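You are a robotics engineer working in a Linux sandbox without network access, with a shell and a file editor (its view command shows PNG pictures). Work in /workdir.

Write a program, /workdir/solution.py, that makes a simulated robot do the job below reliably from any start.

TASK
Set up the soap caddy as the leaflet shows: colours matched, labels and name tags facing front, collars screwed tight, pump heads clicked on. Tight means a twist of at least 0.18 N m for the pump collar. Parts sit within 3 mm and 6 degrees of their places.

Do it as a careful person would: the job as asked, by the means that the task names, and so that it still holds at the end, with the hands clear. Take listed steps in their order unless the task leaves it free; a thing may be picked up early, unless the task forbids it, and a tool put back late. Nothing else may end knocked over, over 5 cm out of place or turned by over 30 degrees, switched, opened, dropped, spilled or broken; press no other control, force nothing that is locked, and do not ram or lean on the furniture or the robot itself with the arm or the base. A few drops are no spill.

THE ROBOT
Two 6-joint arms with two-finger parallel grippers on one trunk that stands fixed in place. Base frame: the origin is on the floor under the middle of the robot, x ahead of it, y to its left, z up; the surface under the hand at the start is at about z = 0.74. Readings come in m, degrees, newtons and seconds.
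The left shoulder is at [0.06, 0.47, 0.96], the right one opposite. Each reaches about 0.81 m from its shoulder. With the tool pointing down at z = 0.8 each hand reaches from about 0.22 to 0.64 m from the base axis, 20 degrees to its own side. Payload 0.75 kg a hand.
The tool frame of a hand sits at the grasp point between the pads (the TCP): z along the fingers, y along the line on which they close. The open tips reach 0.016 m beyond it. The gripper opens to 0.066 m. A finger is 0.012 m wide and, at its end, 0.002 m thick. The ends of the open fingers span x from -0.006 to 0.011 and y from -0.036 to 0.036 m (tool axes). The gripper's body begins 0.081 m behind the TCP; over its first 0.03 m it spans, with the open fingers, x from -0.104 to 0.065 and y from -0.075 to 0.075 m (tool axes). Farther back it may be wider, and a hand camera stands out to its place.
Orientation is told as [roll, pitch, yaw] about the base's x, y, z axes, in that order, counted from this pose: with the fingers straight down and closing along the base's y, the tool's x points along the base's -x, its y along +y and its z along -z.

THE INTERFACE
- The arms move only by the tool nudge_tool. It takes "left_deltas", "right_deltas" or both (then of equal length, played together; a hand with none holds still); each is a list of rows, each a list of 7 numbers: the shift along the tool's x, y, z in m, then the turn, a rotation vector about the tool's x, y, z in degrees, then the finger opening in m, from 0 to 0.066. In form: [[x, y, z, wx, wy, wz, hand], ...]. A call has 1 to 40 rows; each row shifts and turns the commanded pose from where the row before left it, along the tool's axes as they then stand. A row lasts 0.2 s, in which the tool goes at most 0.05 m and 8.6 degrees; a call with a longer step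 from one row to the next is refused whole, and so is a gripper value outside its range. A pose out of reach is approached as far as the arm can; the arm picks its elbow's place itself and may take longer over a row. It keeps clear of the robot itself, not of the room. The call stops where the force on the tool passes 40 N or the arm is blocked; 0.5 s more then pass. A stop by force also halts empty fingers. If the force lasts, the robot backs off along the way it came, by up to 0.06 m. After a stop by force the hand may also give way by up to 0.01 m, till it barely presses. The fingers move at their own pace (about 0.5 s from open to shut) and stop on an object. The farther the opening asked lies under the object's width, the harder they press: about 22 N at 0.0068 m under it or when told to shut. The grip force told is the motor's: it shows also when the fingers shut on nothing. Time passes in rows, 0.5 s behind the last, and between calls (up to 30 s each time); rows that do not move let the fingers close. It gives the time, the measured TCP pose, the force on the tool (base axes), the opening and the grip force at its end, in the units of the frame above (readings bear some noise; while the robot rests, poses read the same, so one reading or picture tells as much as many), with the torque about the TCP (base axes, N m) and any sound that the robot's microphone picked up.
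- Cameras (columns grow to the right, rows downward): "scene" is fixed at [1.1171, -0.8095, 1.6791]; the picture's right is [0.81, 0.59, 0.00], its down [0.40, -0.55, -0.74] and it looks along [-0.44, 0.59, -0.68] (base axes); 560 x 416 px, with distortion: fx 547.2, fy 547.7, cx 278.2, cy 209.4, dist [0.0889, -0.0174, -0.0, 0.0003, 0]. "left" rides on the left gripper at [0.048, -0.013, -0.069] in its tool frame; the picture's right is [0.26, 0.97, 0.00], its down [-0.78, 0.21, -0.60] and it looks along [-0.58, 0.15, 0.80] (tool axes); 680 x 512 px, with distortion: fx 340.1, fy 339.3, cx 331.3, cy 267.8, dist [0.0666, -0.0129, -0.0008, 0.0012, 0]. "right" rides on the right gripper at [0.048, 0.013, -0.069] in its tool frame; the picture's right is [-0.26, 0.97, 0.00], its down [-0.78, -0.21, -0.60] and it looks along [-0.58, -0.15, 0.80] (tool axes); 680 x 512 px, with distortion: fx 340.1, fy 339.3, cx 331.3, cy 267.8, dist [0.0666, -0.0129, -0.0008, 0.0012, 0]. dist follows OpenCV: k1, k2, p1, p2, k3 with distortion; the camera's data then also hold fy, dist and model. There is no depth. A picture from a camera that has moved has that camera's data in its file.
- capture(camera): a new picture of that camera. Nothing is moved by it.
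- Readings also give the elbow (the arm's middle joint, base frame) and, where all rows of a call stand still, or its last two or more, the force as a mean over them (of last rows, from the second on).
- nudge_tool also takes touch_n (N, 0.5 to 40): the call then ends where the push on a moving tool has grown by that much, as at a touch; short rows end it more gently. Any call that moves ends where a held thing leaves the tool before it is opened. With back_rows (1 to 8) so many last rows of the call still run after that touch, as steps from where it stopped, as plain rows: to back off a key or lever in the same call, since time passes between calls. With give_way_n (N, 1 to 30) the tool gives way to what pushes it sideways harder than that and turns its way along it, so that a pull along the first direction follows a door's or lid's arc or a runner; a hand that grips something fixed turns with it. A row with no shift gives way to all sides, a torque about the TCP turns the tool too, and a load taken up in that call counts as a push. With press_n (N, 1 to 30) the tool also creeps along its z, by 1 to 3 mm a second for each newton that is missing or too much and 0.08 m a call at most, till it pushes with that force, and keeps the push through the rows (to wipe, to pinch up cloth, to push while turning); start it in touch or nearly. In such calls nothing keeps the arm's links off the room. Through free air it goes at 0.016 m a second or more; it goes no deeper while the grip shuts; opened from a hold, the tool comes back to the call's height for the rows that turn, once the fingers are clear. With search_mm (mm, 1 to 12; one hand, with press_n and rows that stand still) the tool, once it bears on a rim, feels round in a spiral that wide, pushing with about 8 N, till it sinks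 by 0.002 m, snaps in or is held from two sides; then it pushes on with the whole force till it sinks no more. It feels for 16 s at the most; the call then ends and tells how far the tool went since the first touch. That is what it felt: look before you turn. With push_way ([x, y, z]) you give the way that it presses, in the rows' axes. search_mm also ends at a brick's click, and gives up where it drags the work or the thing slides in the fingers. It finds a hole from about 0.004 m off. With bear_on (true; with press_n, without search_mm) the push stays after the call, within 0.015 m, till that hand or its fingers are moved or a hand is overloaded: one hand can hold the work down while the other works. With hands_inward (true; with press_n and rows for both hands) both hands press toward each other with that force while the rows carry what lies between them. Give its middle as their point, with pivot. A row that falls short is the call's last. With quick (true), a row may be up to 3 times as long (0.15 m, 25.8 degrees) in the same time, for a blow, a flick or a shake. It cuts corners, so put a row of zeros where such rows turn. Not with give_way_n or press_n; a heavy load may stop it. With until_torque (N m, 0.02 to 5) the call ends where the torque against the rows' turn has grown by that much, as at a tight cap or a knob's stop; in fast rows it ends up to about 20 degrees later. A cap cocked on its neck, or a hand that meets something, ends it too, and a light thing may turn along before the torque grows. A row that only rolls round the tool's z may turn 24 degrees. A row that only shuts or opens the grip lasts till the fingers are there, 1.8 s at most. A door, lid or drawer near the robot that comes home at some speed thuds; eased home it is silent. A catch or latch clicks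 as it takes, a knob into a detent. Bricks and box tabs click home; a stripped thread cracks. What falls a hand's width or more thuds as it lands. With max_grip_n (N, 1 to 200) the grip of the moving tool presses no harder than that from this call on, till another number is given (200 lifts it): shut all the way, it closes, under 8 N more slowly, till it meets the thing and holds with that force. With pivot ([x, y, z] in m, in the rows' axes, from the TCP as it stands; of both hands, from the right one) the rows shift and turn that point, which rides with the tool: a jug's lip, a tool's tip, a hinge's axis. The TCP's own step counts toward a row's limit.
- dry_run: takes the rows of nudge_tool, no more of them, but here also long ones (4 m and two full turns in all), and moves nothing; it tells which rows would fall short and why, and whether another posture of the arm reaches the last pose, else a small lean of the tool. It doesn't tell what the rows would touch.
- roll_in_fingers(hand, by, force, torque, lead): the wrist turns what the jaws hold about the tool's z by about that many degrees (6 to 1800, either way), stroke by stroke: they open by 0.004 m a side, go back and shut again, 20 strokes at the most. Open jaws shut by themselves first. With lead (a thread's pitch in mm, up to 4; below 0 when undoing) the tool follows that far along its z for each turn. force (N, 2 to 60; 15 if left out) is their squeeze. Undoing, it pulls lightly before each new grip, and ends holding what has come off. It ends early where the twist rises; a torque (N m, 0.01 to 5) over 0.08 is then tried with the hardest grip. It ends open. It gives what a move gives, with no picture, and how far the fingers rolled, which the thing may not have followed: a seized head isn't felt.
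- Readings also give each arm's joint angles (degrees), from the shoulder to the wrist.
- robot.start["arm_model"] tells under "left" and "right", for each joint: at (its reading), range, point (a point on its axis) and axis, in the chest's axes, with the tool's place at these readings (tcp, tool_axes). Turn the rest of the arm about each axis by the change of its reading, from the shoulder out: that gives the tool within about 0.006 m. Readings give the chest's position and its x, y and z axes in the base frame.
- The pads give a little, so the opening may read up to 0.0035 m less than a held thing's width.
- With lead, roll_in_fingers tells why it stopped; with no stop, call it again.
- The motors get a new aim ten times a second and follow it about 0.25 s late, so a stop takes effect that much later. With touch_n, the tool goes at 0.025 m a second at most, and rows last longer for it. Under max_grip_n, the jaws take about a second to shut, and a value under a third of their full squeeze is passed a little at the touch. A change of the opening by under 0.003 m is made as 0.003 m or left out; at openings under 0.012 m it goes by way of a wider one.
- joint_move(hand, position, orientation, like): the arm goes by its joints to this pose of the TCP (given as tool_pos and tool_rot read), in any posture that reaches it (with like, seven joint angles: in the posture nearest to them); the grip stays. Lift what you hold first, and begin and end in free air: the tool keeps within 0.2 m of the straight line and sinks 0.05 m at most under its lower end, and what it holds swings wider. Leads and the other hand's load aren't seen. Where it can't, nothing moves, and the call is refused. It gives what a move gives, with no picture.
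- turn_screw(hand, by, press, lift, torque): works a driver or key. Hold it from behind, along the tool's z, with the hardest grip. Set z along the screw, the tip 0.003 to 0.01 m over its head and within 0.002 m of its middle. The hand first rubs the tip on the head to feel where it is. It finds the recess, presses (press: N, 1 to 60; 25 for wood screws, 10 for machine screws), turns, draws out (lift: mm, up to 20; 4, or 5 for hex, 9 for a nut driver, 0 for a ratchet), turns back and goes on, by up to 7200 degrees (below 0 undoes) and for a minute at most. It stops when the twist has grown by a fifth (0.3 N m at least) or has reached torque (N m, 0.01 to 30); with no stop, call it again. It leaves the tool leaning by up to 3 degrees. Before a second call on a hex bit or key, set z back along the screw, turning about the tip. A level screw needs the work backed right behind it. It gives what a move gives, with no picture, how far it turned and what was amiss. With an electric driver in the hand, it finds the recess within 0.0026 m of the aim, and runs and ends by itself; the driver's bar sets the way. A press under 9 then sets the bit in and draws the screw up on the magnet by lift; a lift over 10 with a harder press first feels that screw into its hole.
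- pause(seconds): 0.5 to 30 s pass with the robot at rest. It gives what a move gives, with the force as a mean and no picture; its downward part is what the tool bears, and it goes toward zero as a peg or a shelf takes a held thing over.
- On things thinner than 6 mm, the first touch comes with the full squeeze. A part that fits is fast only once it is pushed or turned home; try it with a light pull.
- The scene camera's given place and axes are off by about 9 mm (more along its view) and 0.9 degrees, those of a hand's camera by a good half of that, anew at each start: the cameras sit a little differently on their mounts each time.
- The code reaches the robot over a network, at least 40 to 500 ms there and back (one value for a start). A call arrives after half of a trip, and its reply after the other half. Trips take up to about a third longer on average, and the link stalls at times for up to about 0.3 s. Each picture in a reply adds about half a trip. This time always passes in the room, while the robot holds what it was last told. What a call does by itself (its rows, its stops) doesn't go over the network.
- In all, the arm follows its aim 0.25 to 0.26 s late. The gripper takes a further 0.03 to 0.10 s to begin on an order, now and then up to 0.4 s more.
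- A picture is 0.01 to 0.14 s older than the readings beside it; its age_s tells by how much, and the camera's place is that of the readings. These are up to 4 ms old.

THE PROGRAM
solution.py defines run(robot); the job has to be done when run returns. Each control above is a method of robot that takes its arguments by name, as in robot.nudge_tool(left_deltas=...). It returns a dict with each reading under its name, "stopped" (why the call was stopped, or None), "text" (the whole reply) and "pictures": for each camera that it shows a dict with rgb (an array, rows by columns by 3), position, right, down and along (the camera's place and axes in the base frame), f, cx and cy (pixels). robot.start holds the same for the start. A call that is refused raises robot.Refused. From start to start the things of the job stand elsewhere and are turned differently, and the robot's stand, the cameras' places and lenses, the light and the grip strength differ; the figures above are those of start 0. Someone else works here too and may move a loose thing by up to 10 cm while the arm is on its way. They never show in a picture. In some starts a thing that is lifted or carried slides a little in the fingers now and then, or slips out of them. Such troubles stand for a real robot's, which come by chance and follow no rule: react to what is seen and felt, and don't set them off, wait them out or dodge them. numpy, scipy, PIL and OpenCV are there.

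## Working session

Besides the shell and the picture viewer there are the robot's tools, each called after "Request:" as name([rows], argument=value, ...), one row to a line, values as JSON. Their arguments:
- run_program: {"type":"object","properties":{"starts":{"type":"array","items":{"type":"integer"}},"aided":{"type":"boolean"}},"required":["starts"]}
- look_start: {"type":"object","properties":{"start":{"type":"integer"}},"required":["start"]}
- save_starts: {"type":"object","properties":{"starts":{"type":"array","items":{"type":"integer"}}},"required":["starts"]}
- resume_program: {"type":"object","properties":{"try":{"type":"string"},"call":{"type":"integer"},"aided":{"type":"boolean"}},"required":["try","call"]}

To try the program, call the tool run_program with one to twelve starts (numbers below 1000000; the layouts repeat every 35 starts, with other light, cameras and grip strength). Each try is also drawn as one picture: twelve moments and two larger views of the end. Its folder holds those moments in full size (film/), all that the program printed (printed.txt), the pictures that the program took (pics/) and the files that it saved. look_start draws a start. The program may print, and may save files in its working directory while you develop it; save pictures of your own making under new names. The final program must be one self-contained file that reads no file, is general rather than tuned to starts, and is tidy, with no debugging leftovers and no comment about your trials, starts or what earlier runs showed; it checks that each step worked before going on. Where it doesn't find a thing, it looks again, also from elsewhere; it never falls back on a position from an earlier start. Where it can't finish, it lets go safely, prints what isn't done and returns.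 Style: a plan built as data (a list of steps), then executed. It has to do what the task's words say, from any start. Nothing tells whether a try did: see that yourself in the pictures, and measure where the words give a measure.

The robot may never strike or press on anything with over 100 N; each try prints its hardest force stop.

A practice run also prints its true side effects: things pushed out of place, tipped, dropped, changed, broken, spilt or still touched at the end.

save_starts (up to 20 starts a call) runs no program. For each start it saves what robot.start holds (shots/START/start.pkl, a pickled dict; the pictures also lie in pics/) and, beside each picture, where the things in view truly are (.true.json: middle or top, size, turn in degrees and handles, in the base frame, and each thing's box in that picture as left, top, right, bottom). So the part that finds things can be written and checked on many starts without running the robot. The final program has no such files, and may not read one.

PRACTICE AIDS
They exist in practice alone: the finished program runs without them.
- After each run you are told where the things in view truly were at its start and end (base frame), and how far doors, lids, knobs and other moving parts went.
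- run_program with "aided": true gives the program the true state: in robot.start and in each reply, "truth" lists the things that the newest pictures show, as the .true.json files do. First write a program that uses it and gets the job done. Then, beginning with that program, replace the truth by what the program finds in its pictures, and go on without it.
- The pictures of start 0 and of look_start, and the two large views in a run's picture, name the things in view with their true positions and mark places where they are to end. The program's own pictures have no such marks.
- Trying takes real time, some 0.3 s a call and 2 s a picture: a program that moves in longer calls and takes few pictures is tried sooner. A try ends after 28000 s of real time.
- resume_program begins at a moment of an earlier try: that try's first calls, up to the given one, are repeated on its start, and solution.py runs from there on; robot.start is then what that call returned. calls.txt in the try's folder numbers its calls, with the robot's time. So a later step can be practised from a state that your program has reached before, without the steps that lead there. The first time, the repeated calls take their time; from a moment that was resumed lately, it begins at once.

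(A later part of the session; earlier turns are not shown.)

Request:
run_program(starts=[312,313,314,315,316,317,318,319,320,321,322,323], aided=true)

```text
start 312: the program ran to its end; ended at 2040 s after 1147 calls; force stops 0; side effects: none; picture: runs/075_start312/film.png
truly, at the start (base frame, m): square pump bottle middle [0.481, -0.162, 0.803], turned 99.0 degrees; name tag middle [0.575, -0.076, 0.762], turned 91.0 degrees; dip tube pump middle [0.453, 0.345, 0.819], turned 91.0 degrees; lock clip middle [0.659, -0.246, 0.75], turned 91.0 degrees; square pump bottle middle [0.48, -0.077, 0.803], turned 85.0 degrees; name tag middle [0.577, -0.246, 0.762], turned 91.0 degrees; dip tube pump middle [0.453, 0.417, 0.819], turned 91.0 degrees; lock clip middle [0.658, -0.161, 0.75], turned 91.0 degrees; square pump bottle middle [0.482, -0.247, 0.803], turned 95.0 degrees; name tag middle [0.576, -0.161, 0.762], turned 91.0 degrees; dip tube pump middle [0.452, 0.489, 0.819], turned 91.0 degrees; lock clip middle [0.657, -0.076, 0.75], turned 91.0 degrees; pump collar middle [0.551, 0.333, 0.752], turned 91.0 degrees; press-on pump head middle [0.644, 0.338, 0.754], turned 106.0 degrees; pump collar middle [0.55, 0.418, 0.752], turned 91.0 degrees; press-on pump head middle [0.643, 0.417, 0.754], turned 81.0 degrees
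truly, at the end (base frame, m): square pump bottle middle [0.474, 0.016, 0.807], turned 91.0 degrees; name tag middle [0.518, 0.017, 0.778], turned 91.0 degrees; dip tube pump middle [0.474, 0.016, 0.827], turned 119.0 degrees; lock clip middle [0.481, 0.016, 0.878], turned 92.0 degrees; square pump bottle middle [0.472, 0.088, 0.807], turned 91.0 degrees; name tag middle [0.517, 0.089, 0.778], turned 91.0 degrees; dip tube pump middle [0.472, 0.089, 0.827], turned -29.0 degrees; lock clip middle [0.479, 0.089, 0.878], turned 91.0 degrees; square pump bottle middle [0.471, 0.16, 0.807], turned 91.0 degrees; name tag middle [0.516, 0.161, 0.778], turned 91.0 degrees; lock clip middle [0.478, 0.16, 0.878], turned 94.0 degrees; pump collar middle [0.474, 0.016, 0.864], turned 21.0 degrees; press-on pump head middle [0.487, 0.016, 0.896], turned 90.0 degrees; pump collar middle [0.472, 0.088, 0.864], turned 80.0 degrees; press-on pump head middle [0.485, 0.089, 0.896], turned 90.0 degrees; pump collar middle [0.471, 0.16, 0.864], turned 83.0 degrees

start 313: the program ran to its end; ended at 2284 s after 1258 calls; force stops 0; side effects: none; picture: runs/075_start313/film.png
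truly, at the start (base frame, m): square pump bottle middle [0.53, -0.255, 0.803], turned 98.0 degrees; name tag middle [0.625, -0.17, 0.762], turned 90.0 degrees; dip tube pump middle [0.508, 0.253, 0.819], turned 90.0 degrees; lock clip middle [0.707, -0.34, 0.75], turned 90.0 degrees; square pump bottle middle [0.53, -0.17, 0.803], turned 84.0 degrees; name tag middle [0.625, -0.34, 0.762], turned 90.0 degrees; dip tube pump middle [0.508, 0.325, 0.819], turned 90.0 degrees; lock clip middle [0.707, -0.255, 0.75], turned 90.0 degrees; square pump bottle middle [0.53, -0.34, 0.803], turned 94.0 degrees; name tag middle [0.625, -0.255, 0.762], turned 90.0 degrees; dip tube pump middle [0.508, 0.397, 0.819], turned 90.0 degrees; lock clip middle [0.707, -0.17, 0.75], turned 90.0 degrees; pump collar middle [0.605, 0.24, 0.752], turned 90.0 degrees; press-on pump head middle [0.698, 0.243, 0.754], turned 105.0 degrees; pump collar middle [0.605, 0.325, 0.752], turned 90.0 degrees; press-on pump head middle [0.698, 0.323, 0.754], turned 80.0 degrees
truly, at the end (base frame, m): square pump bottle middle [0.522, -0.037, 0.807], turned 92.0 degrees; name tag middle [0.567, -0.034, 0.778], turned 92.0 degrees; lock clip middle [0.529, -0.036, 0.878], turned 91.0 degrees; square pump bottle middle [0.52, 0.035, 0.807], turned 92.0 degrees; name tag middle [0.565, 0.037, 0.778], turned 92.0 degrees; lock clip middle [0.527, 0.036, 0.878], turned 95.0 degrees; square pump bottle middle [0.518, 0.108, 0.807], turned 92.0 degrees; name tag middle [0.563, 0.109, 0.778], turned 92.0 degrees; dip tube pump middle [0.518, 0.107, 0.827], turned -67.0 degrees; lock clip middle [0.524, 0.107, 0.878], turned 91.0 degrees; pump collar middle [0.522, -0.037, 0.864], turned 165.0 degrees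; press-on pump head middle [0.536, -0.036, 0.896], turned 91.0 degrees; pump collar middle [0.52, 0.035, 0.864], turned -45.0 degrees; press-on pump head middle [0.534, 0.036, 0.896], turned 92.0 degrees; pump collar middle [0.518, 0.108, 0.864], turned -8.0 degrees; press-on pump head middle [0.532, 0.107, 0.896], turned 91.0 degrees

start 314: the simulator could not run this start; take another

start 315: the program ran to its end; ended at 2269 s after 1054 calls; force stops 0; side effects: none; picture: runs/075_start315/film.png
truly, at the start (base frame, m): square pump bottle middle [0.48, -0.305, 0.803], turned 98.0 degrees; name tag middle [0.575, -0.22, 0.762], turned 90.0 degrees; dip tube pump middle [0.458, 0.203, 0.819], turned 90.0 degrees; lock clip middle [0.657, -0.39, 0.75], turned 90.0 degrees; square pump bottle middle [0.48, -0.22, 0.803], turned 84.0 degrees; name tag middle [0.575, -0.39, 0.762], turned 90.0 degrees; dip tube pump middle [0.458, 0.275, 0.819], turned 90.0 degrees; lock clip middle [0.657, -0.305, 0.75], turned 90.0 degrees; square pump bottle middle [0.48, -0.39, 0.803], turned 94.0 degrees; name tag middle [0.575, -0.305, 0.762], turned 90.0 degrees; dip tube pump middle [0.458, 0.347, 0.819], turned 90.0 degrees; lock clip middle [0.657, -0.22, 0.75], turned 90.0 degrees; pump collar middle [0.555, 0.19, 0.752], turned 90.0 degrees; press-on pump head middle [0.648, 0.193, 0.754], turned 105.0 degrees; pump collar middle [0.555, 0.275, 0.752], turned 90.0 degrees; press-on pump head middle [0.631, 0.281, 0.754], turned 82.0 degrees
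truly, at the end (base frame, m): square pump bottle middle [0.475, -0.087, 0.807], turned 89.0 degrees; name tag middle [0.52, -0.088, 0.778], turned 88.0 degrees; lock clip middle [0.482, -0.087, 0.878], turned 88.0 degrees; square pump bottle middle [0.476, -0.015, 0.807], turned 89.0 degrees; name tag middle [0.521, -0.015, 0.778], turned 89.0 degrees; lock clip middle [0.483, -0.015, 0.878], turned 89.0 degrees; square pump bottle middle [0.476, 0.057, 0.807], turned 89.0 degrees; name tag middle [0.521, 0.056, 0.778], turned 90.0 degrees; lock clip middle [0.483, 0.057, 0.878], turned 93.0 degrees; pump collar middle [0.475, -0.087, 0.864], turned -72.0 degrees; press-on pump head middle [0.489, -0.087, 0.896], turned 89.0 degrees; pump collar middle [0.476, -0.015, 0.864], turned -44.0 degrees; press-on pump head middle [0.49, -0.015, 0.896], turned 90.0 degrees; pump collar middle [0.476, 0.057, 0.864], turned 139.0 degrees; press-on pump head middle [0.489, 0.056, 0.896], turned 88.0 degrees; yellow pyjama top middle [0.577, -0.554, 0.775], its own corners (two of the hem, then the upper outer ends) [[0.649, -0.556, 0.742], [0.59, -0.557, 0.741], [0.536, -0.465, 0.744], [0.64, -0.617, 0.741]], the middle of its top edge [0.478, -0.534, 0.742], 19% lying open

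start 316: the program ran to its end; ended at 2133 s after 966 calls; force stops 0; side effects: none; picture: runs/075_start316/film.png
truly, at the start (base frame, m): square pump bottle middle [0.428, -0.161, 0.803], turned 98.0 degrees; name tag middle [0.523, -0.076, 0.762], turned 90.0 degrees; dip tube pump middle [0.402, 0.346, 0.819], turned 90.0 degrees; lock clip middle [0.606, -0.245, 0.75], turned 90.0 degrees; square pump bottle middle [0.428, -0.076, 0.803], turned 84.0 degrees; name tag middle [0.524, -0.246, 0.762], turned 90.0 degrees; dip tube pump middle [0.402, 0.418, 0.819], turned 90.0 degrees; lock clip middle [0.605, -0.16, 0.75], turned 90.0 degrees; square pump bottle middle [0.429, -0.246, 0.803], turned 94.0 degrees; name tag middle [0.523, -0.161, 0.762], turned 90.0 degrees; dip tube pump middle [0.401, 0.49, 0.819], turned 90.0 degrees; lock clip middle [0.605, -0.075, 0.75], turned 90.0 degrees; pump collar middle [0.499, 0.334, 0.752], turned 90.0 degrees; press-on pump head middle [0.592, 0.339, 0.754], turned 105.0 degrees; pump collar middle [0.499, 0.419, 0.752], turned 90.0 degrees; press-on pump head middle [0.574, 0.42, 0.754], turned -119.0 degrees
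truly, at the end (base frame, m): square pump bottle middle [0.414, 0.02, 0.807], turned 93.0 degrees; name tag middle [0.459, 0.022, 0.778], turned 93.0 degrees; lock clip middle [0.421, 0.021, 0.878], turned 95.0 degrees; square pump bottle middle [0.411, 0.091, 0.807], turned 93.0 degrees; name tag middle [0.455, 0.094, 0.778], turned 93.0 degrees; lock clip middle [0.417, 0.091, 0.878], turned 91.0 degrees; square pump bottle middle [0.406, 0.164, 0.807], turned 93.0 degrees; name tag middle [0.451, 0.166, 0.778], turned 93.0 degrees; lock clip middle [0.414, 0.163, 0.878], turned 90.0 degrees; pump collar middle [0.414, 0.02, 0.864], turned 80.0 degrees; press-on pump head middle [0.427, 0.021, 0.896], turned 92.0 degrees; pump collar middle [0.411, 0.091, 0.864], turned 85.0 degrees; press-on pump head middle [0.424, 0.092, 0.896], turned 93.0 degrees; pump collar middle [0.406, 0.164, 0.864], turned -161.0 degrees; press-on pump head middle [0.42, 0.164, 0.896], turned 92.0 degrees; yellow pyjama top middle [0.526, -0.404, 0.774], its own corners (two of the hem, then the upper outer ends) [[0.599, -0.406, 0.742], [0.541, -0.407, 0.741], [0.486, -0.315, 0.744], [0.59, -0.467, 0.741]], the middle of its top edge [0.428, -0.384, 0.742], 19% lying open

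start 317: the program ran to its end; ended at 1839 s after 1037 calls; force stops 0; side effects: none; picture: runs/075_start317/film.png
truly, at the start (base frame, m): square pump bottle middle [0.43, -0.155, 0.803], turned 98.0 degrees; name tag middle [0.525, -0.07, 0.762], turned 90.0 degrees; dip tube pump middle [0.408, 0.353, 0.819], turned 90.0 degrees; lock clip middle [0.607, -0.24, 0.75], turned 90.0 degrees; square pump bottle middle [0.43, -0.07, 0.803], turned 84.0 degrees; name tag middle [0.525, -0.24, 0.762], turned 90.0 degrees; dip tube pump middle [0.408, 0.425, 0.819], turned 90.0 degrees; lock clip middle [0.607, -0.155, 0.75], turned 90.0 degrees; square pump bottle middle [0.43, -0.24, 0.803], turned 94.0 degrees; name tag middle [0.525, -0.155, 0.762], turned 90.0 degrees; dip tube pump middle [0.408, 0.497, 0.819], turned 90.0 degrees; lock clip middle [0.607, -0.07, 0.75], turned 90.0 degrees; pump collar middle [0.505, 0.34, 0.752], turned 90.0 degrees; press-on pump head middle [0.598, 0.343, 0.754], turned 105.0 degrees; pump collar middle [0.505, 0.425, 0.752], turned 90.0 degrees; press-on pump head middle [0.599, 0.423, 0.754], turned 80.0 degrees
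truly, at the end (base frame, m): square pump bottle middle [0.44, 0.037, 0.807], turned 91.0 degrees; name tag middle [0.485, 0.038, 0.778], turned 91.0 degrees; lock clip middle [0.447, 0.039, 0.878], turned 93.0 degrees; square pump bottle middle [0.44, 0.109, 0.807], turned 90.0 degrees; name tag middle [0.485, 0.11, 0.778], turned 91.0 degrees; dip tube pump middle [0.439, 0.109, 0.827], turned -148.0 degrees; lock clip middle [0.446, 0.109, 0.878], turned 91.0 degrees; square pump bottle middle [0.438, 0.182, 0.807], turned 90.0 degrees; name tag middle [0.484, 0.182, 0.778], turned 91.0 degrees; dip tube pump middle [0.438, 0.181, 0.827], turned -92.0 degrees; lock clip middle [0.446, 0.181, 0.878], turned 90.0 degrees; pump collar middle [0.44, 0.037, 0.864], turned 21.0 degrees; press-on pump head middle [0.454, 0.038, 0.896], turned 92.0 degrees; pump collar middle [0.44, 0.109, 0.864], turned 21.0 degrees; press-on pump head middle [0.453, 0.109, 0.896], turned 88.0 degrees; pump collar middle [0.438, 0.182, 0.864], turned -131.0 degrees

start 318: the program ran to its end; ended at 2005 s after 969 calls; force stops 0; side effects: none; picture: runs/075_start318/film.png
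truly, at the start (base frame, m): square pump bottle middle [0.443, -0.204, 0.803], turned 101.0 degrees; name tag middle [0.534, -0.115, 0.762], turned 93.0 degrees; dip tube pump middle [0.397, 0.303, 0.819], turned 93.0 degrees; lock clip middle [0.624, -0.281, 0.75], turned 93.0 degrees; square pump bottle middle [0.439, -0.119, 0.803], turned 87.0 degrees; name tag middle [0.542, -0.284, 0.762], turned 93.0 degrees; dip tube pump middle [0.394, 0.374, 0.819], turned 93.0 degrees; lock clip middle [0.62, -0.196, 0.75], turned 93.0 degrees; square pump bottle middle [0.447, -0.289, 0.803], turned 97.0 degrees; name tag middle [0.538, -0.199, 0.762], turned 93.0 degrees; dip tube pump middle [0.39, 0.446, 0.819], turned 93.0 degrees; lock clip middle [0.616, -0.111, 0.75], turned 93.0 degrees; pump collar middle [0.495, 0.294, 0.752], turned 93.0 degrees; press-on pump head middle [0.588, 0.302, 0.754], turned 108.0 degrees; pump collar middle [0.491, 0.379, 0.752], turned 93.0 degrees; press-on pump head middle [0.584, 0.381, 0.754], turned 83.0 degrees
truly, at the end (base frame, m): square pump bottle middle [0.424, -0.018, 0.807], turned 96.0 degrees; name tag middle [0.469, -0.014, 0.778], turned 95.0 degrees; lock clip middle [0.431, -0.017, 0.878], turned 97.0 degrees; square pump bottle middle [0.417, 0.054, 0.807], turned 96.0 degrees; name tag middle [0.462, 0.058, 0.778], turned 95.0 degrees; lock clip middle [0.424, 0.055, 0.878], turned 98.0 degrees; square pump bottle middle [0.41, 0.125, 0.807], turned 97.0 degrees; name tag middle [0.455, 0.13, 0.778], turned 95.0 degrees; dip tube pump middle [0.411, 0.126, 0.827], turned -84.0 degrees; lock clip middle [0.417, 0.127, 0.878], turned 97.0 degrees; pump collar middle [0.424, -0.018, 0.864], turned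 77.0 degrees; press-on pump head middle [0.438, -0.017, 0.896], turned 95.0 degrees; pump collar middle [0.417, 0.054, 0.864], turned 84.0 degrees; press-on pump head middle [0.431, 0.056, 0.896], turned 97.0 degrees; pump collar middle [0.41, 0.125, 0.864], turned -146.0 degrees; press-on pump head middle [0.424, 0.127, 0.896], turned 96.0 degrees

start 319: the program ran to its end; ended at 1908 s after 1104 calls; force stops 0; side effects: none; picture: runs/075_start319/film.png
truly, at the start (base frame, m): square pump bottle middle [0.439, -0.16, 0.803], turned 99.0 degrees; name tag middle [0.532, -0.073, 0.762], turned 91.0 degrees; dip tube pump middle [0.407, 0.348, 0.819], turned 91.0 degrees; lock clip middle [0.617, -0.242, 0.75], turned 91.0 degrees; square pump bottle middle [0.437, -0.075, 0.803], turned 85.0 degrees; name tag middle [0.536, -0.243, 0.762], turned 91.0 degrees; dip tube pump middle [0.406, 0.42, 0.819], turned 91.0 degrees; lock clip middle [0.616, -0.157, 0.75], turned 91.0 degrees; square pump bottle middle [0.44, -0.245, 0.803], turned 95.0 degrees; name tag middle [0.534, -0.158, 0.762], turned 91.0 degrees; dip tube pump middle [0.405, 0.492, 0.819], turned 91.0 degrees; lock clip middle [0.614, -0.072, 0.75], turned 91.0 degrees; pump collar middle [0.505, 0.337, 0.752], turned 91.0 degrees; press-on pump head middle [0.598, 0.342, 0.754], turned 106.0 degrees; pump collar middle [0.519, 0.409, 0.752], turned -110.0 degrees; press-on pump head middle [0.596, 0.421, 0.754], turned 81.0 degrees
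truly, at the end (base frame, m): square pump bottle middle [0.445, 0.032, 0.807], turned 94.0 degrees; name tag middle [0.49, 0.035, 0.778], turned 94.0 degrees; lock clip middle [0.452, 0.032, 0.878], turned 93.0 degrees; square pump bottle middle [0.44, 0.104, 0.807], turned 94.0 degrees; name tag middle [0.485, 0.107, 0.778], turned 94.0 degrees; dip tube pump middle [0.44, 0.104, 0.827], turned -151.0 degrees; lock clip middle [0.446, 0.105, 0.878], turned 96.0 degrees; square pump bottle middle [0.435, 0.176, 0.807], turned 94.0 degrees; name tag middle [0.48, 0.179, 0.778], turned 93.0 degrees; lock clip middle [0.443, 0.177, 0.878], turned 93.0 degrees; pump collar middle [0.445, 0.032, 0.864], turned 22.0 degrees; press-on pump head middle [0.459, 0.033, 0.896], turned 96.0 degrees; pump collar middle [0.44, 0.104, 0.864], turned -119.0 degrees; press-on pump head middle [0.453, 0.105, 0.896], turned 93.0 degrees; pump collar middle [0.435, 0.176, 0.864], turned -161.0 degrees; press-on pump head middle [0.448, 0.177, 0.896], turned 93.0 degrees

start 320: the program ran to its end; ended at 1808 s after 964 calls; force stops 0; side effects: none; picture: runs/075_start320/film.png
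truly, at the start (base frame, m): square pump bottle middle [0.434, -0.351, 0.803], turned 99.0 degrees; name tag middle [0.528, -0.265, 0.762], turned 91.0 degrees; dip tube pump middle [0.405, 0.156, 0.819], turned 91.0 degrees; lock clip middle [0.612, -0.434, 0.75], turned 91.0 degrees; square pump bottle middle [0.433, -0.266, 0.803], turned 85.0 degrees; name tag middle [0.53, -0.435, 0.762], turned 91.0 degrees; dip tube pump middle [0.404, 0.228, 0.819], turned 91.0 degrees; lock clip middle [0.611, -0.349, 0.75], turned 91.0 degrees; square pump bottle middle [0.435, -0.436, 0.803], turned 95.0 degrees; name tag middle [0.529, -0.35, 0.762], turned 91.0 degrees; dip tube pump middle [0.404, 0.3, 0.819], turned 91.0 degrees; lock clip middle [0.61, -0.264, 0.75], turned 91.0 degrees; pump collar middle [0.503, 0.144, 0.752], turned 91.0 degrees; press-on pump head middle [0.596, 0.149, 0.754], turned 106.0 degrees; pump collar middle [0.501, 0.229, 0.752], turned 91.0 degrees; press-on pump head middle [0.595, 0.228, 0.754], turned 81.0 degrees
truly, at the end (base frame, m): square pump bottle middle [0.412, -0.13, 0.807], turned 88.0 degrees; name tag middle [0.457, -0.131, 0.778], turned 88.0 degrees; lock clip middle [0.418, -0.132, 0.878], turned 80.0 degrees; square pump bottle middle [0.414, -0.058, 0.807], turned 87.0 degrees; name tag middle [0.459, -0.06, 0.778], turned 88.0 degrees; dip tube pump middle [0.414, -0.058, 0.827], turned 119.0 degrees; lock clip middle [0.423, -0.058, 0.878], turned 88.0 degrees; square pump bottle middle [0.417, 0.014, 0.807], turned 88.0 degrees; name tag middle [0.461, 0.012, 0.778], turned 88.0 degrees; dip tube pump middle [0.417, 0.014, 0.827], turned -29.0 degrees; lock clip middle [0.425, 0.014, 0.878], turned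 89.0 degrees; pump collar middle [0.412, -0.13, 0.864], turned -38.0 degrees; press-on pump head middle [0.425, -0.131, 0.896], turned 91.0 degrees; pump collar middle [0.414, -0.058, 0.864], turned -16.0 degrees; press-on pump head middle [0.593, 0.228, 0.754], turned 80.0 degrees; pump collar middle [0.417, 0.014, 0.864], turned 78.0 degrees
Could not see that the orange lock clip sits right: not found: teal clip.
Could not click a head onto the orange bottle: not found: teal clip.
Not done: click a head onto the orange bottle; see that the purple lock clip sits right; click a head onto the purple bottle; see that the teal bottle's head faces front; see that the orange bottle's head faces front; see that the purple bottle's head faces front; see that the purple lock clip is still on; see that the orange lock clip is still on; see that the teal lock clip is still on; take the hands away

start 321: the program ran to its end; ended at 1893 s after 1024 calls; force stops 0; side effects: none; picture: runs/075_start321/film.png
truly, at the start (base frame, m): square pump bottle middle [0.496, -0.266, 0.803], turned 101.0 degrees; name tag middle [0.587, -0.177, 0.762], turned 93.0 degrees; dip tube pump middle [0.45, 0.24, 0.819], turned 93.0 degrees; lock clip middle [0.677, -0.343, 0.75], turned 93.0 degrees; square pump bottle middle [0.492, -0.181, 0.803], turned 87.0 degrees; name tag middle [0.595, -0.346, 0.762], turned 93.0 degrees; dip tube pump middle [0.446, 0.312, 0.819], turned 93.0 degrees; lock clip middle [0.673, -0.258, 0.75], turned 93.0 degrees; square pump bottle middle [0.5, -0.351, 0.803], turned 97.0 degrees; name tag middle [0.591, -0.261, 0.762], turned 93.0 degrees; dip tube pump middle [0.443, 0.384, 0.819], turned 93.0 degrees; lock clip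 middle [0.669, -0.173, 0.75], turned 93.0 degrees; pump collar middle [0.547, 0.232, 0.752], turned 93.0 degrees; press-on pump head middle [0.64, 0.24, 0.754], turned 108.0 degrees; pump collar middle [0.543, 0.317, 0.752], turned 93.0 degrees; press-on pump head middle [0.637, 0.319, 0.754], turned 83.0 degrees
truly, at the end (base frame, m): square pump bottle middle [0.477, -0.089, 0.807], turned 95.0 degrees; name tag middle [0.522, -0.085, 0.778], turned 95.0 degrees; square pump bottle middle [0.471, -0.018, 0.807], turned 95.0 degrees; name tag middle [0.515, -0.013, 0.778], turned 95.0 degrees; lock clip middle [0.478, -0.017, 0.878], turned 97.0 degrees; square pump bottle middle [0.463, 0.053, 0.807], turned 95.0 degrees; name tag middle [0.508, 0.059, 0.778], turned 96.0 degrees; lock clip middle [0.47, 0.054, 0.878], turned 95.0 degrees; pump collar middle [0.477, -0.089, 0.864], turned -67.0 degrees; press-on pump head middle [0.491, -0.088, 0.896], turned 96.0 degrees; pump collar middle [0.471, -0.018, 0.864], turned -38.0 degrees; press-on pump head middle [0.484, -0.016, 0.896], turned 97.0 degrees; pump collar middle [0.463, 0.053, 0.864], turned 20.0 degrees; press-on pump head middle [0.477, 0.055, 0.896], turned 96.0 degrees; yellow pyjama top middle [0.576, -0.504, 0.774], its own corners (two of the hem, then the upper outer ends) [[0.649, -0.506, 0.742], [0.59, -0.507, 0.741], [0.536, -0.415, 0.744], [0.64, -0.567, 0.741]], the middle of its top edge [0.478, -0.484, 0.742], 19% lying open; pump parts tray middle [0.557, 0.318, 0.799], turned 92.0 degrees

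start 322: the program ran to its end; ended at 1809 s after 894 calls; force stops 0; side effects: none; picture: runs/075_start322/film.png
truly, at the start (base frame, m): square pump bottle middle [0.429, -0.317, 0.803], turned 98.0 degrees; name tag middle [0.524, -0.232, 0.762], turned 90.0 degrees; dip tube pump middle [0.41, 0.191, 0.819], turned 90.0 degrees; lock clip middle [0.605, -0.403, 0.75], turned 90.0 degrees; square pump bottle middle [0.429, -0.232, 0.803], turned 84.0 degrees; name tag middle [0.523, -0.402, 0.762], turned 90.0 degrees; dip tube pump middle [0.41, 0.263, 0.819], turned 90.0 degrees; lock clip middle [0.606, -0.318, 0.75], turned 90.0 degrees; square pump bottle middle [0.428, -0.402, 0.803], turned 94.0 degrees; name tag middle [0.524, -0.317, 0.762], turned 90.0 degrees; dip tube pump middle [0.411, 0.335, 0.819], turned 90.0 degrees; lock clip middle [0.606, -0.233, 0.75], turned 90.0 degrees; pump collar middle [0.507, 0.178, 0.752], turned 90.0 degrees; press-on pump head middle [0.6, 0.181, 0.754], turned 105.0 degrees; pump collar middle [0.507, 0.263, 0.752], turned 90.0 degrees; press-on pump head middle [0.601, 0.26, 0.754], turned 80.0 degrees
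truly, at the end (base frame, m): square pump bottle middle [0.423, -0.11, 0.807], turned 89.0 degrees; name tag middle [0.468, -0.112, 0.778], turned 87.0 degrees; lock clip middle [0.43, -0.11, 0.878], turned 90.0 degrees; square pump bottle middle [0.427, -0.038, 0.807], turned 87.0 degrees; name tag middle [0.471, -0.041, 0.778], turned 87.0 degrees; lock clip middle [0.433, -0.038, 0.878], turned 87.0 degrees; square pump bottle middle [0.43, 0.033, 0.807], turned 87.0 degrees; name tag middle [0.474, 0.031, 0.778], turned 87.0 degrees; lock clip middle [0.438, 0.033, 0.878], turned 87.0 degrees; pump collar middle [0.423, -0.11, 0.864], turned -39.0 degrees; press-on pump head middle [0.437, -0.111, 0.896], turned 86.0 degrees; pump collar middle [0.427, -0.038, 0.864], turned 16.0 degrees; press-on pump head middle [0.44, -0.038, 0.896], turned 87.0 degrees; pump collar middle [0.43, 0.033, 0.864], turned -26.0 degrees; press-on pump head middle [0.443, 0.033, 0.896], turned 87.0 degrees; yellow pyjama top middle [0.527, -0.554, 0.775], its own corners (two of the hem, then the upper outer ends) [[0.599, -0.556, 0.742], [0.54, -0.557, 0.741], [0.486, -0.465, 0.744], [0.59, -0.617, 0.741]], the middle of its top edge [0.428, -0.534, 0.742], 19% lying open

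start 323: the program ran to its end; ended at 2304 s after 1298 calls; force stops 0; side effects: none; picture: runs/075_start323/film.png
truly, at the start (base frame, m): square pump bottle middle [0.531, -0.251, 0.803], turned 98.0 degrees; name tag middle [0.626, -0.165, 0.762], turned 90.0 degrees; dip tube pump middle [0.505, 0.257, 0.819], turned 90.0 degrees; lock clip middle [0.709, -0.334, 0.75], turned 90.0 degrees; square pump bottle middle [0.531, -0.166, 0.803], turned 84.0 degrees; name tag middle [0.627, -0.335, 0.762], turned 90.0 degrees; dip tube pump middle [0.505, 0.329, 0.819], turned 90.0 degrees; lock clip middle [0.709, -0.249, 0.75], turned 90.0 degrees; square pump bottle middle [0.532, -0.336, 0.803], turned 94.0 degrees; name tag middle [0.627, -0.25, 0.762], turned 90.0 degrees; dip tube pump middle [0.504, 0.401, 0.819], turned 90.0 degrees; lock clip middle [0.708, -0.164, 0.75], turned 90.0 degrees; pump collar middle [0.603, 0.245, 0.752], turned 90.0 degrees; press-on pump head middle [0.696, 0.249, 0.754], turned 105.0 degrees; pump collar middle [0.62, 0.35, 0.752], turned 63.0 degrees; press-on pump head middle [0.695, 0.328, 0.754], turned 80.0 degrees
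truly, at the end (base frame, m): square pump bottle middle [0.52, -0.031, 0.807], turned 93.0 degrees; name tag middle [0.566, -0.029, 0.778], turned 93.0 degrees; dip tube pump middle [0.52, -0.031, 0.827], turned 151.0 degrees; lock clip middle [0.527, -0.03, 0.878], turned 89.0 degrees; square pump bottle middle [0.517, 0.041, 0.807], turned 93.0 degrees; name tag middle [0.562, 0.044, 0.778], turned 93.0 degrees; lock clip middle [0.525, 0.041, 0.878], turned 94.0 degrees; square pump bottle middle [0.513, 0.113, 0.807], turned 93.0 degrees; name tag middle [0.558, 0.115, 0.778], turned 93.0 degrees; lock clip middle [0.519, 0.113, 0.878], turned 93.0 degrees; pump collar middle [0.52, -0.031, 0.864], turned -46.0 degrees; press-on pump head middle [0.534, -0.03, 0.896], turned 91.0 degrees; pump collar middle [0.517, 0.041, 0.864], turned -98.0 degrees; press-on pump head middle [0.531, 0.041, 0.896], turned 94.0 degrees; pump collar middle [0.513, 0.113, 0.864], turned 143.0 degrees; press-on pump head middle [0.526, 0.113, 0.896], turned 92.0 degrees
```

```bash
cd /workdir; ls; grep -a "TROUBLE\|FAILED" runs/075_start*/log.txt | cut -c1-220; wc -l dev/*.py
```

```text
__pycache__
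build.sh
dev
dev_bak1
dev_bak10
dev_bak2
dev_bak3
dev_bak4
dev_bak5
dev_bak6
dev_bak7
dev_bak8
dev_bak9
exp
fin.py
mk.sh
old
pics
runs
shots
solution.py
start0
tmp
runs/075_start312/log.txt:TROUBLE see that the teal lock clip sits right : the teal clip does not sit as it should 989
runs/075_start315/log.txt:TROUBLE put a collar on the teal bottle : the collar is not where it was 346
runs/075_start315/log.txt:TROUBLE click a head onto the orange bottle : the head does not go into its place 847
runs/075_start318/log.txt:TROUBLE slide the teal lock clip on : the teal clip is not where it was 707
runs/075_start318/log.txt:TROUBLE click a head onto the purple bottle : the head does not go into its place 870
runs/075_start318/log.txt:TROUBLE see that the purple bottle's head faces front : the head does not sit as it should 947
runs/075_start319/log.txt:TROUBLE see that the teal lock clip sits right : the teal clip does not sit as it should 844
runs/075_start319/log.txt:TROUBLE see that the teal lock clip sits right : the teal clip does not sit as it should 886
runs/075_start319/log.txt:TROUBLE see that the teal lock clip sits right : the teal clip does not sit as it should 913
runs/075_start319/log.txt:TROUBLE see that the teal lock clip sits right : the teal clip does not sit as it should 940
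runs/075_start320/log.txt:FAILED Could not see that the orange lock clip sits right: not found: teal clip.
runs/075_start320/log.txt:FAILED Could not click a head onto the orange bottle: not found: teal clip.
runs/075_start320/log.txt:FAILED Not done: click a head onto the orange bottle; see that the purple lock clip sits right; click a head onto the purple bottle; see that the teal bottle's head faces front; see that the ora
runs/075_start321/log.txt:TROUBLE see that the orange lock clip sits right : the orange clip does not sit as it should 870
runs/075_start322/log.txt:TROUBLE put a collar on the purple bottle : the collar is not where it was 481
runs/075_start322/log.txt:TROUBLE see that the teal bottle's head faces front : the head does not sit as it should 845
runs/075_start323/log.txt:TROUBLE put a collar on the teal bottle : the collar is not where it was 483
   180 dev/a_geo.py
   144 dev/b_pic.py
   236 dev/c_belief.py
   168 dev/d_kin.py
    75 dev/e_parts.py
   235 dev/f_arm.py
   119 dev/g_room.py
   185 dev/h_cell.py
   171 dev/i_find.py
   278 dev/j_holds.py
   426 dev/k_hands.py
   309 dev/m_job.py
    11 dev/w_run.py
   131 dev/x_dbg.py
  2668 total
```

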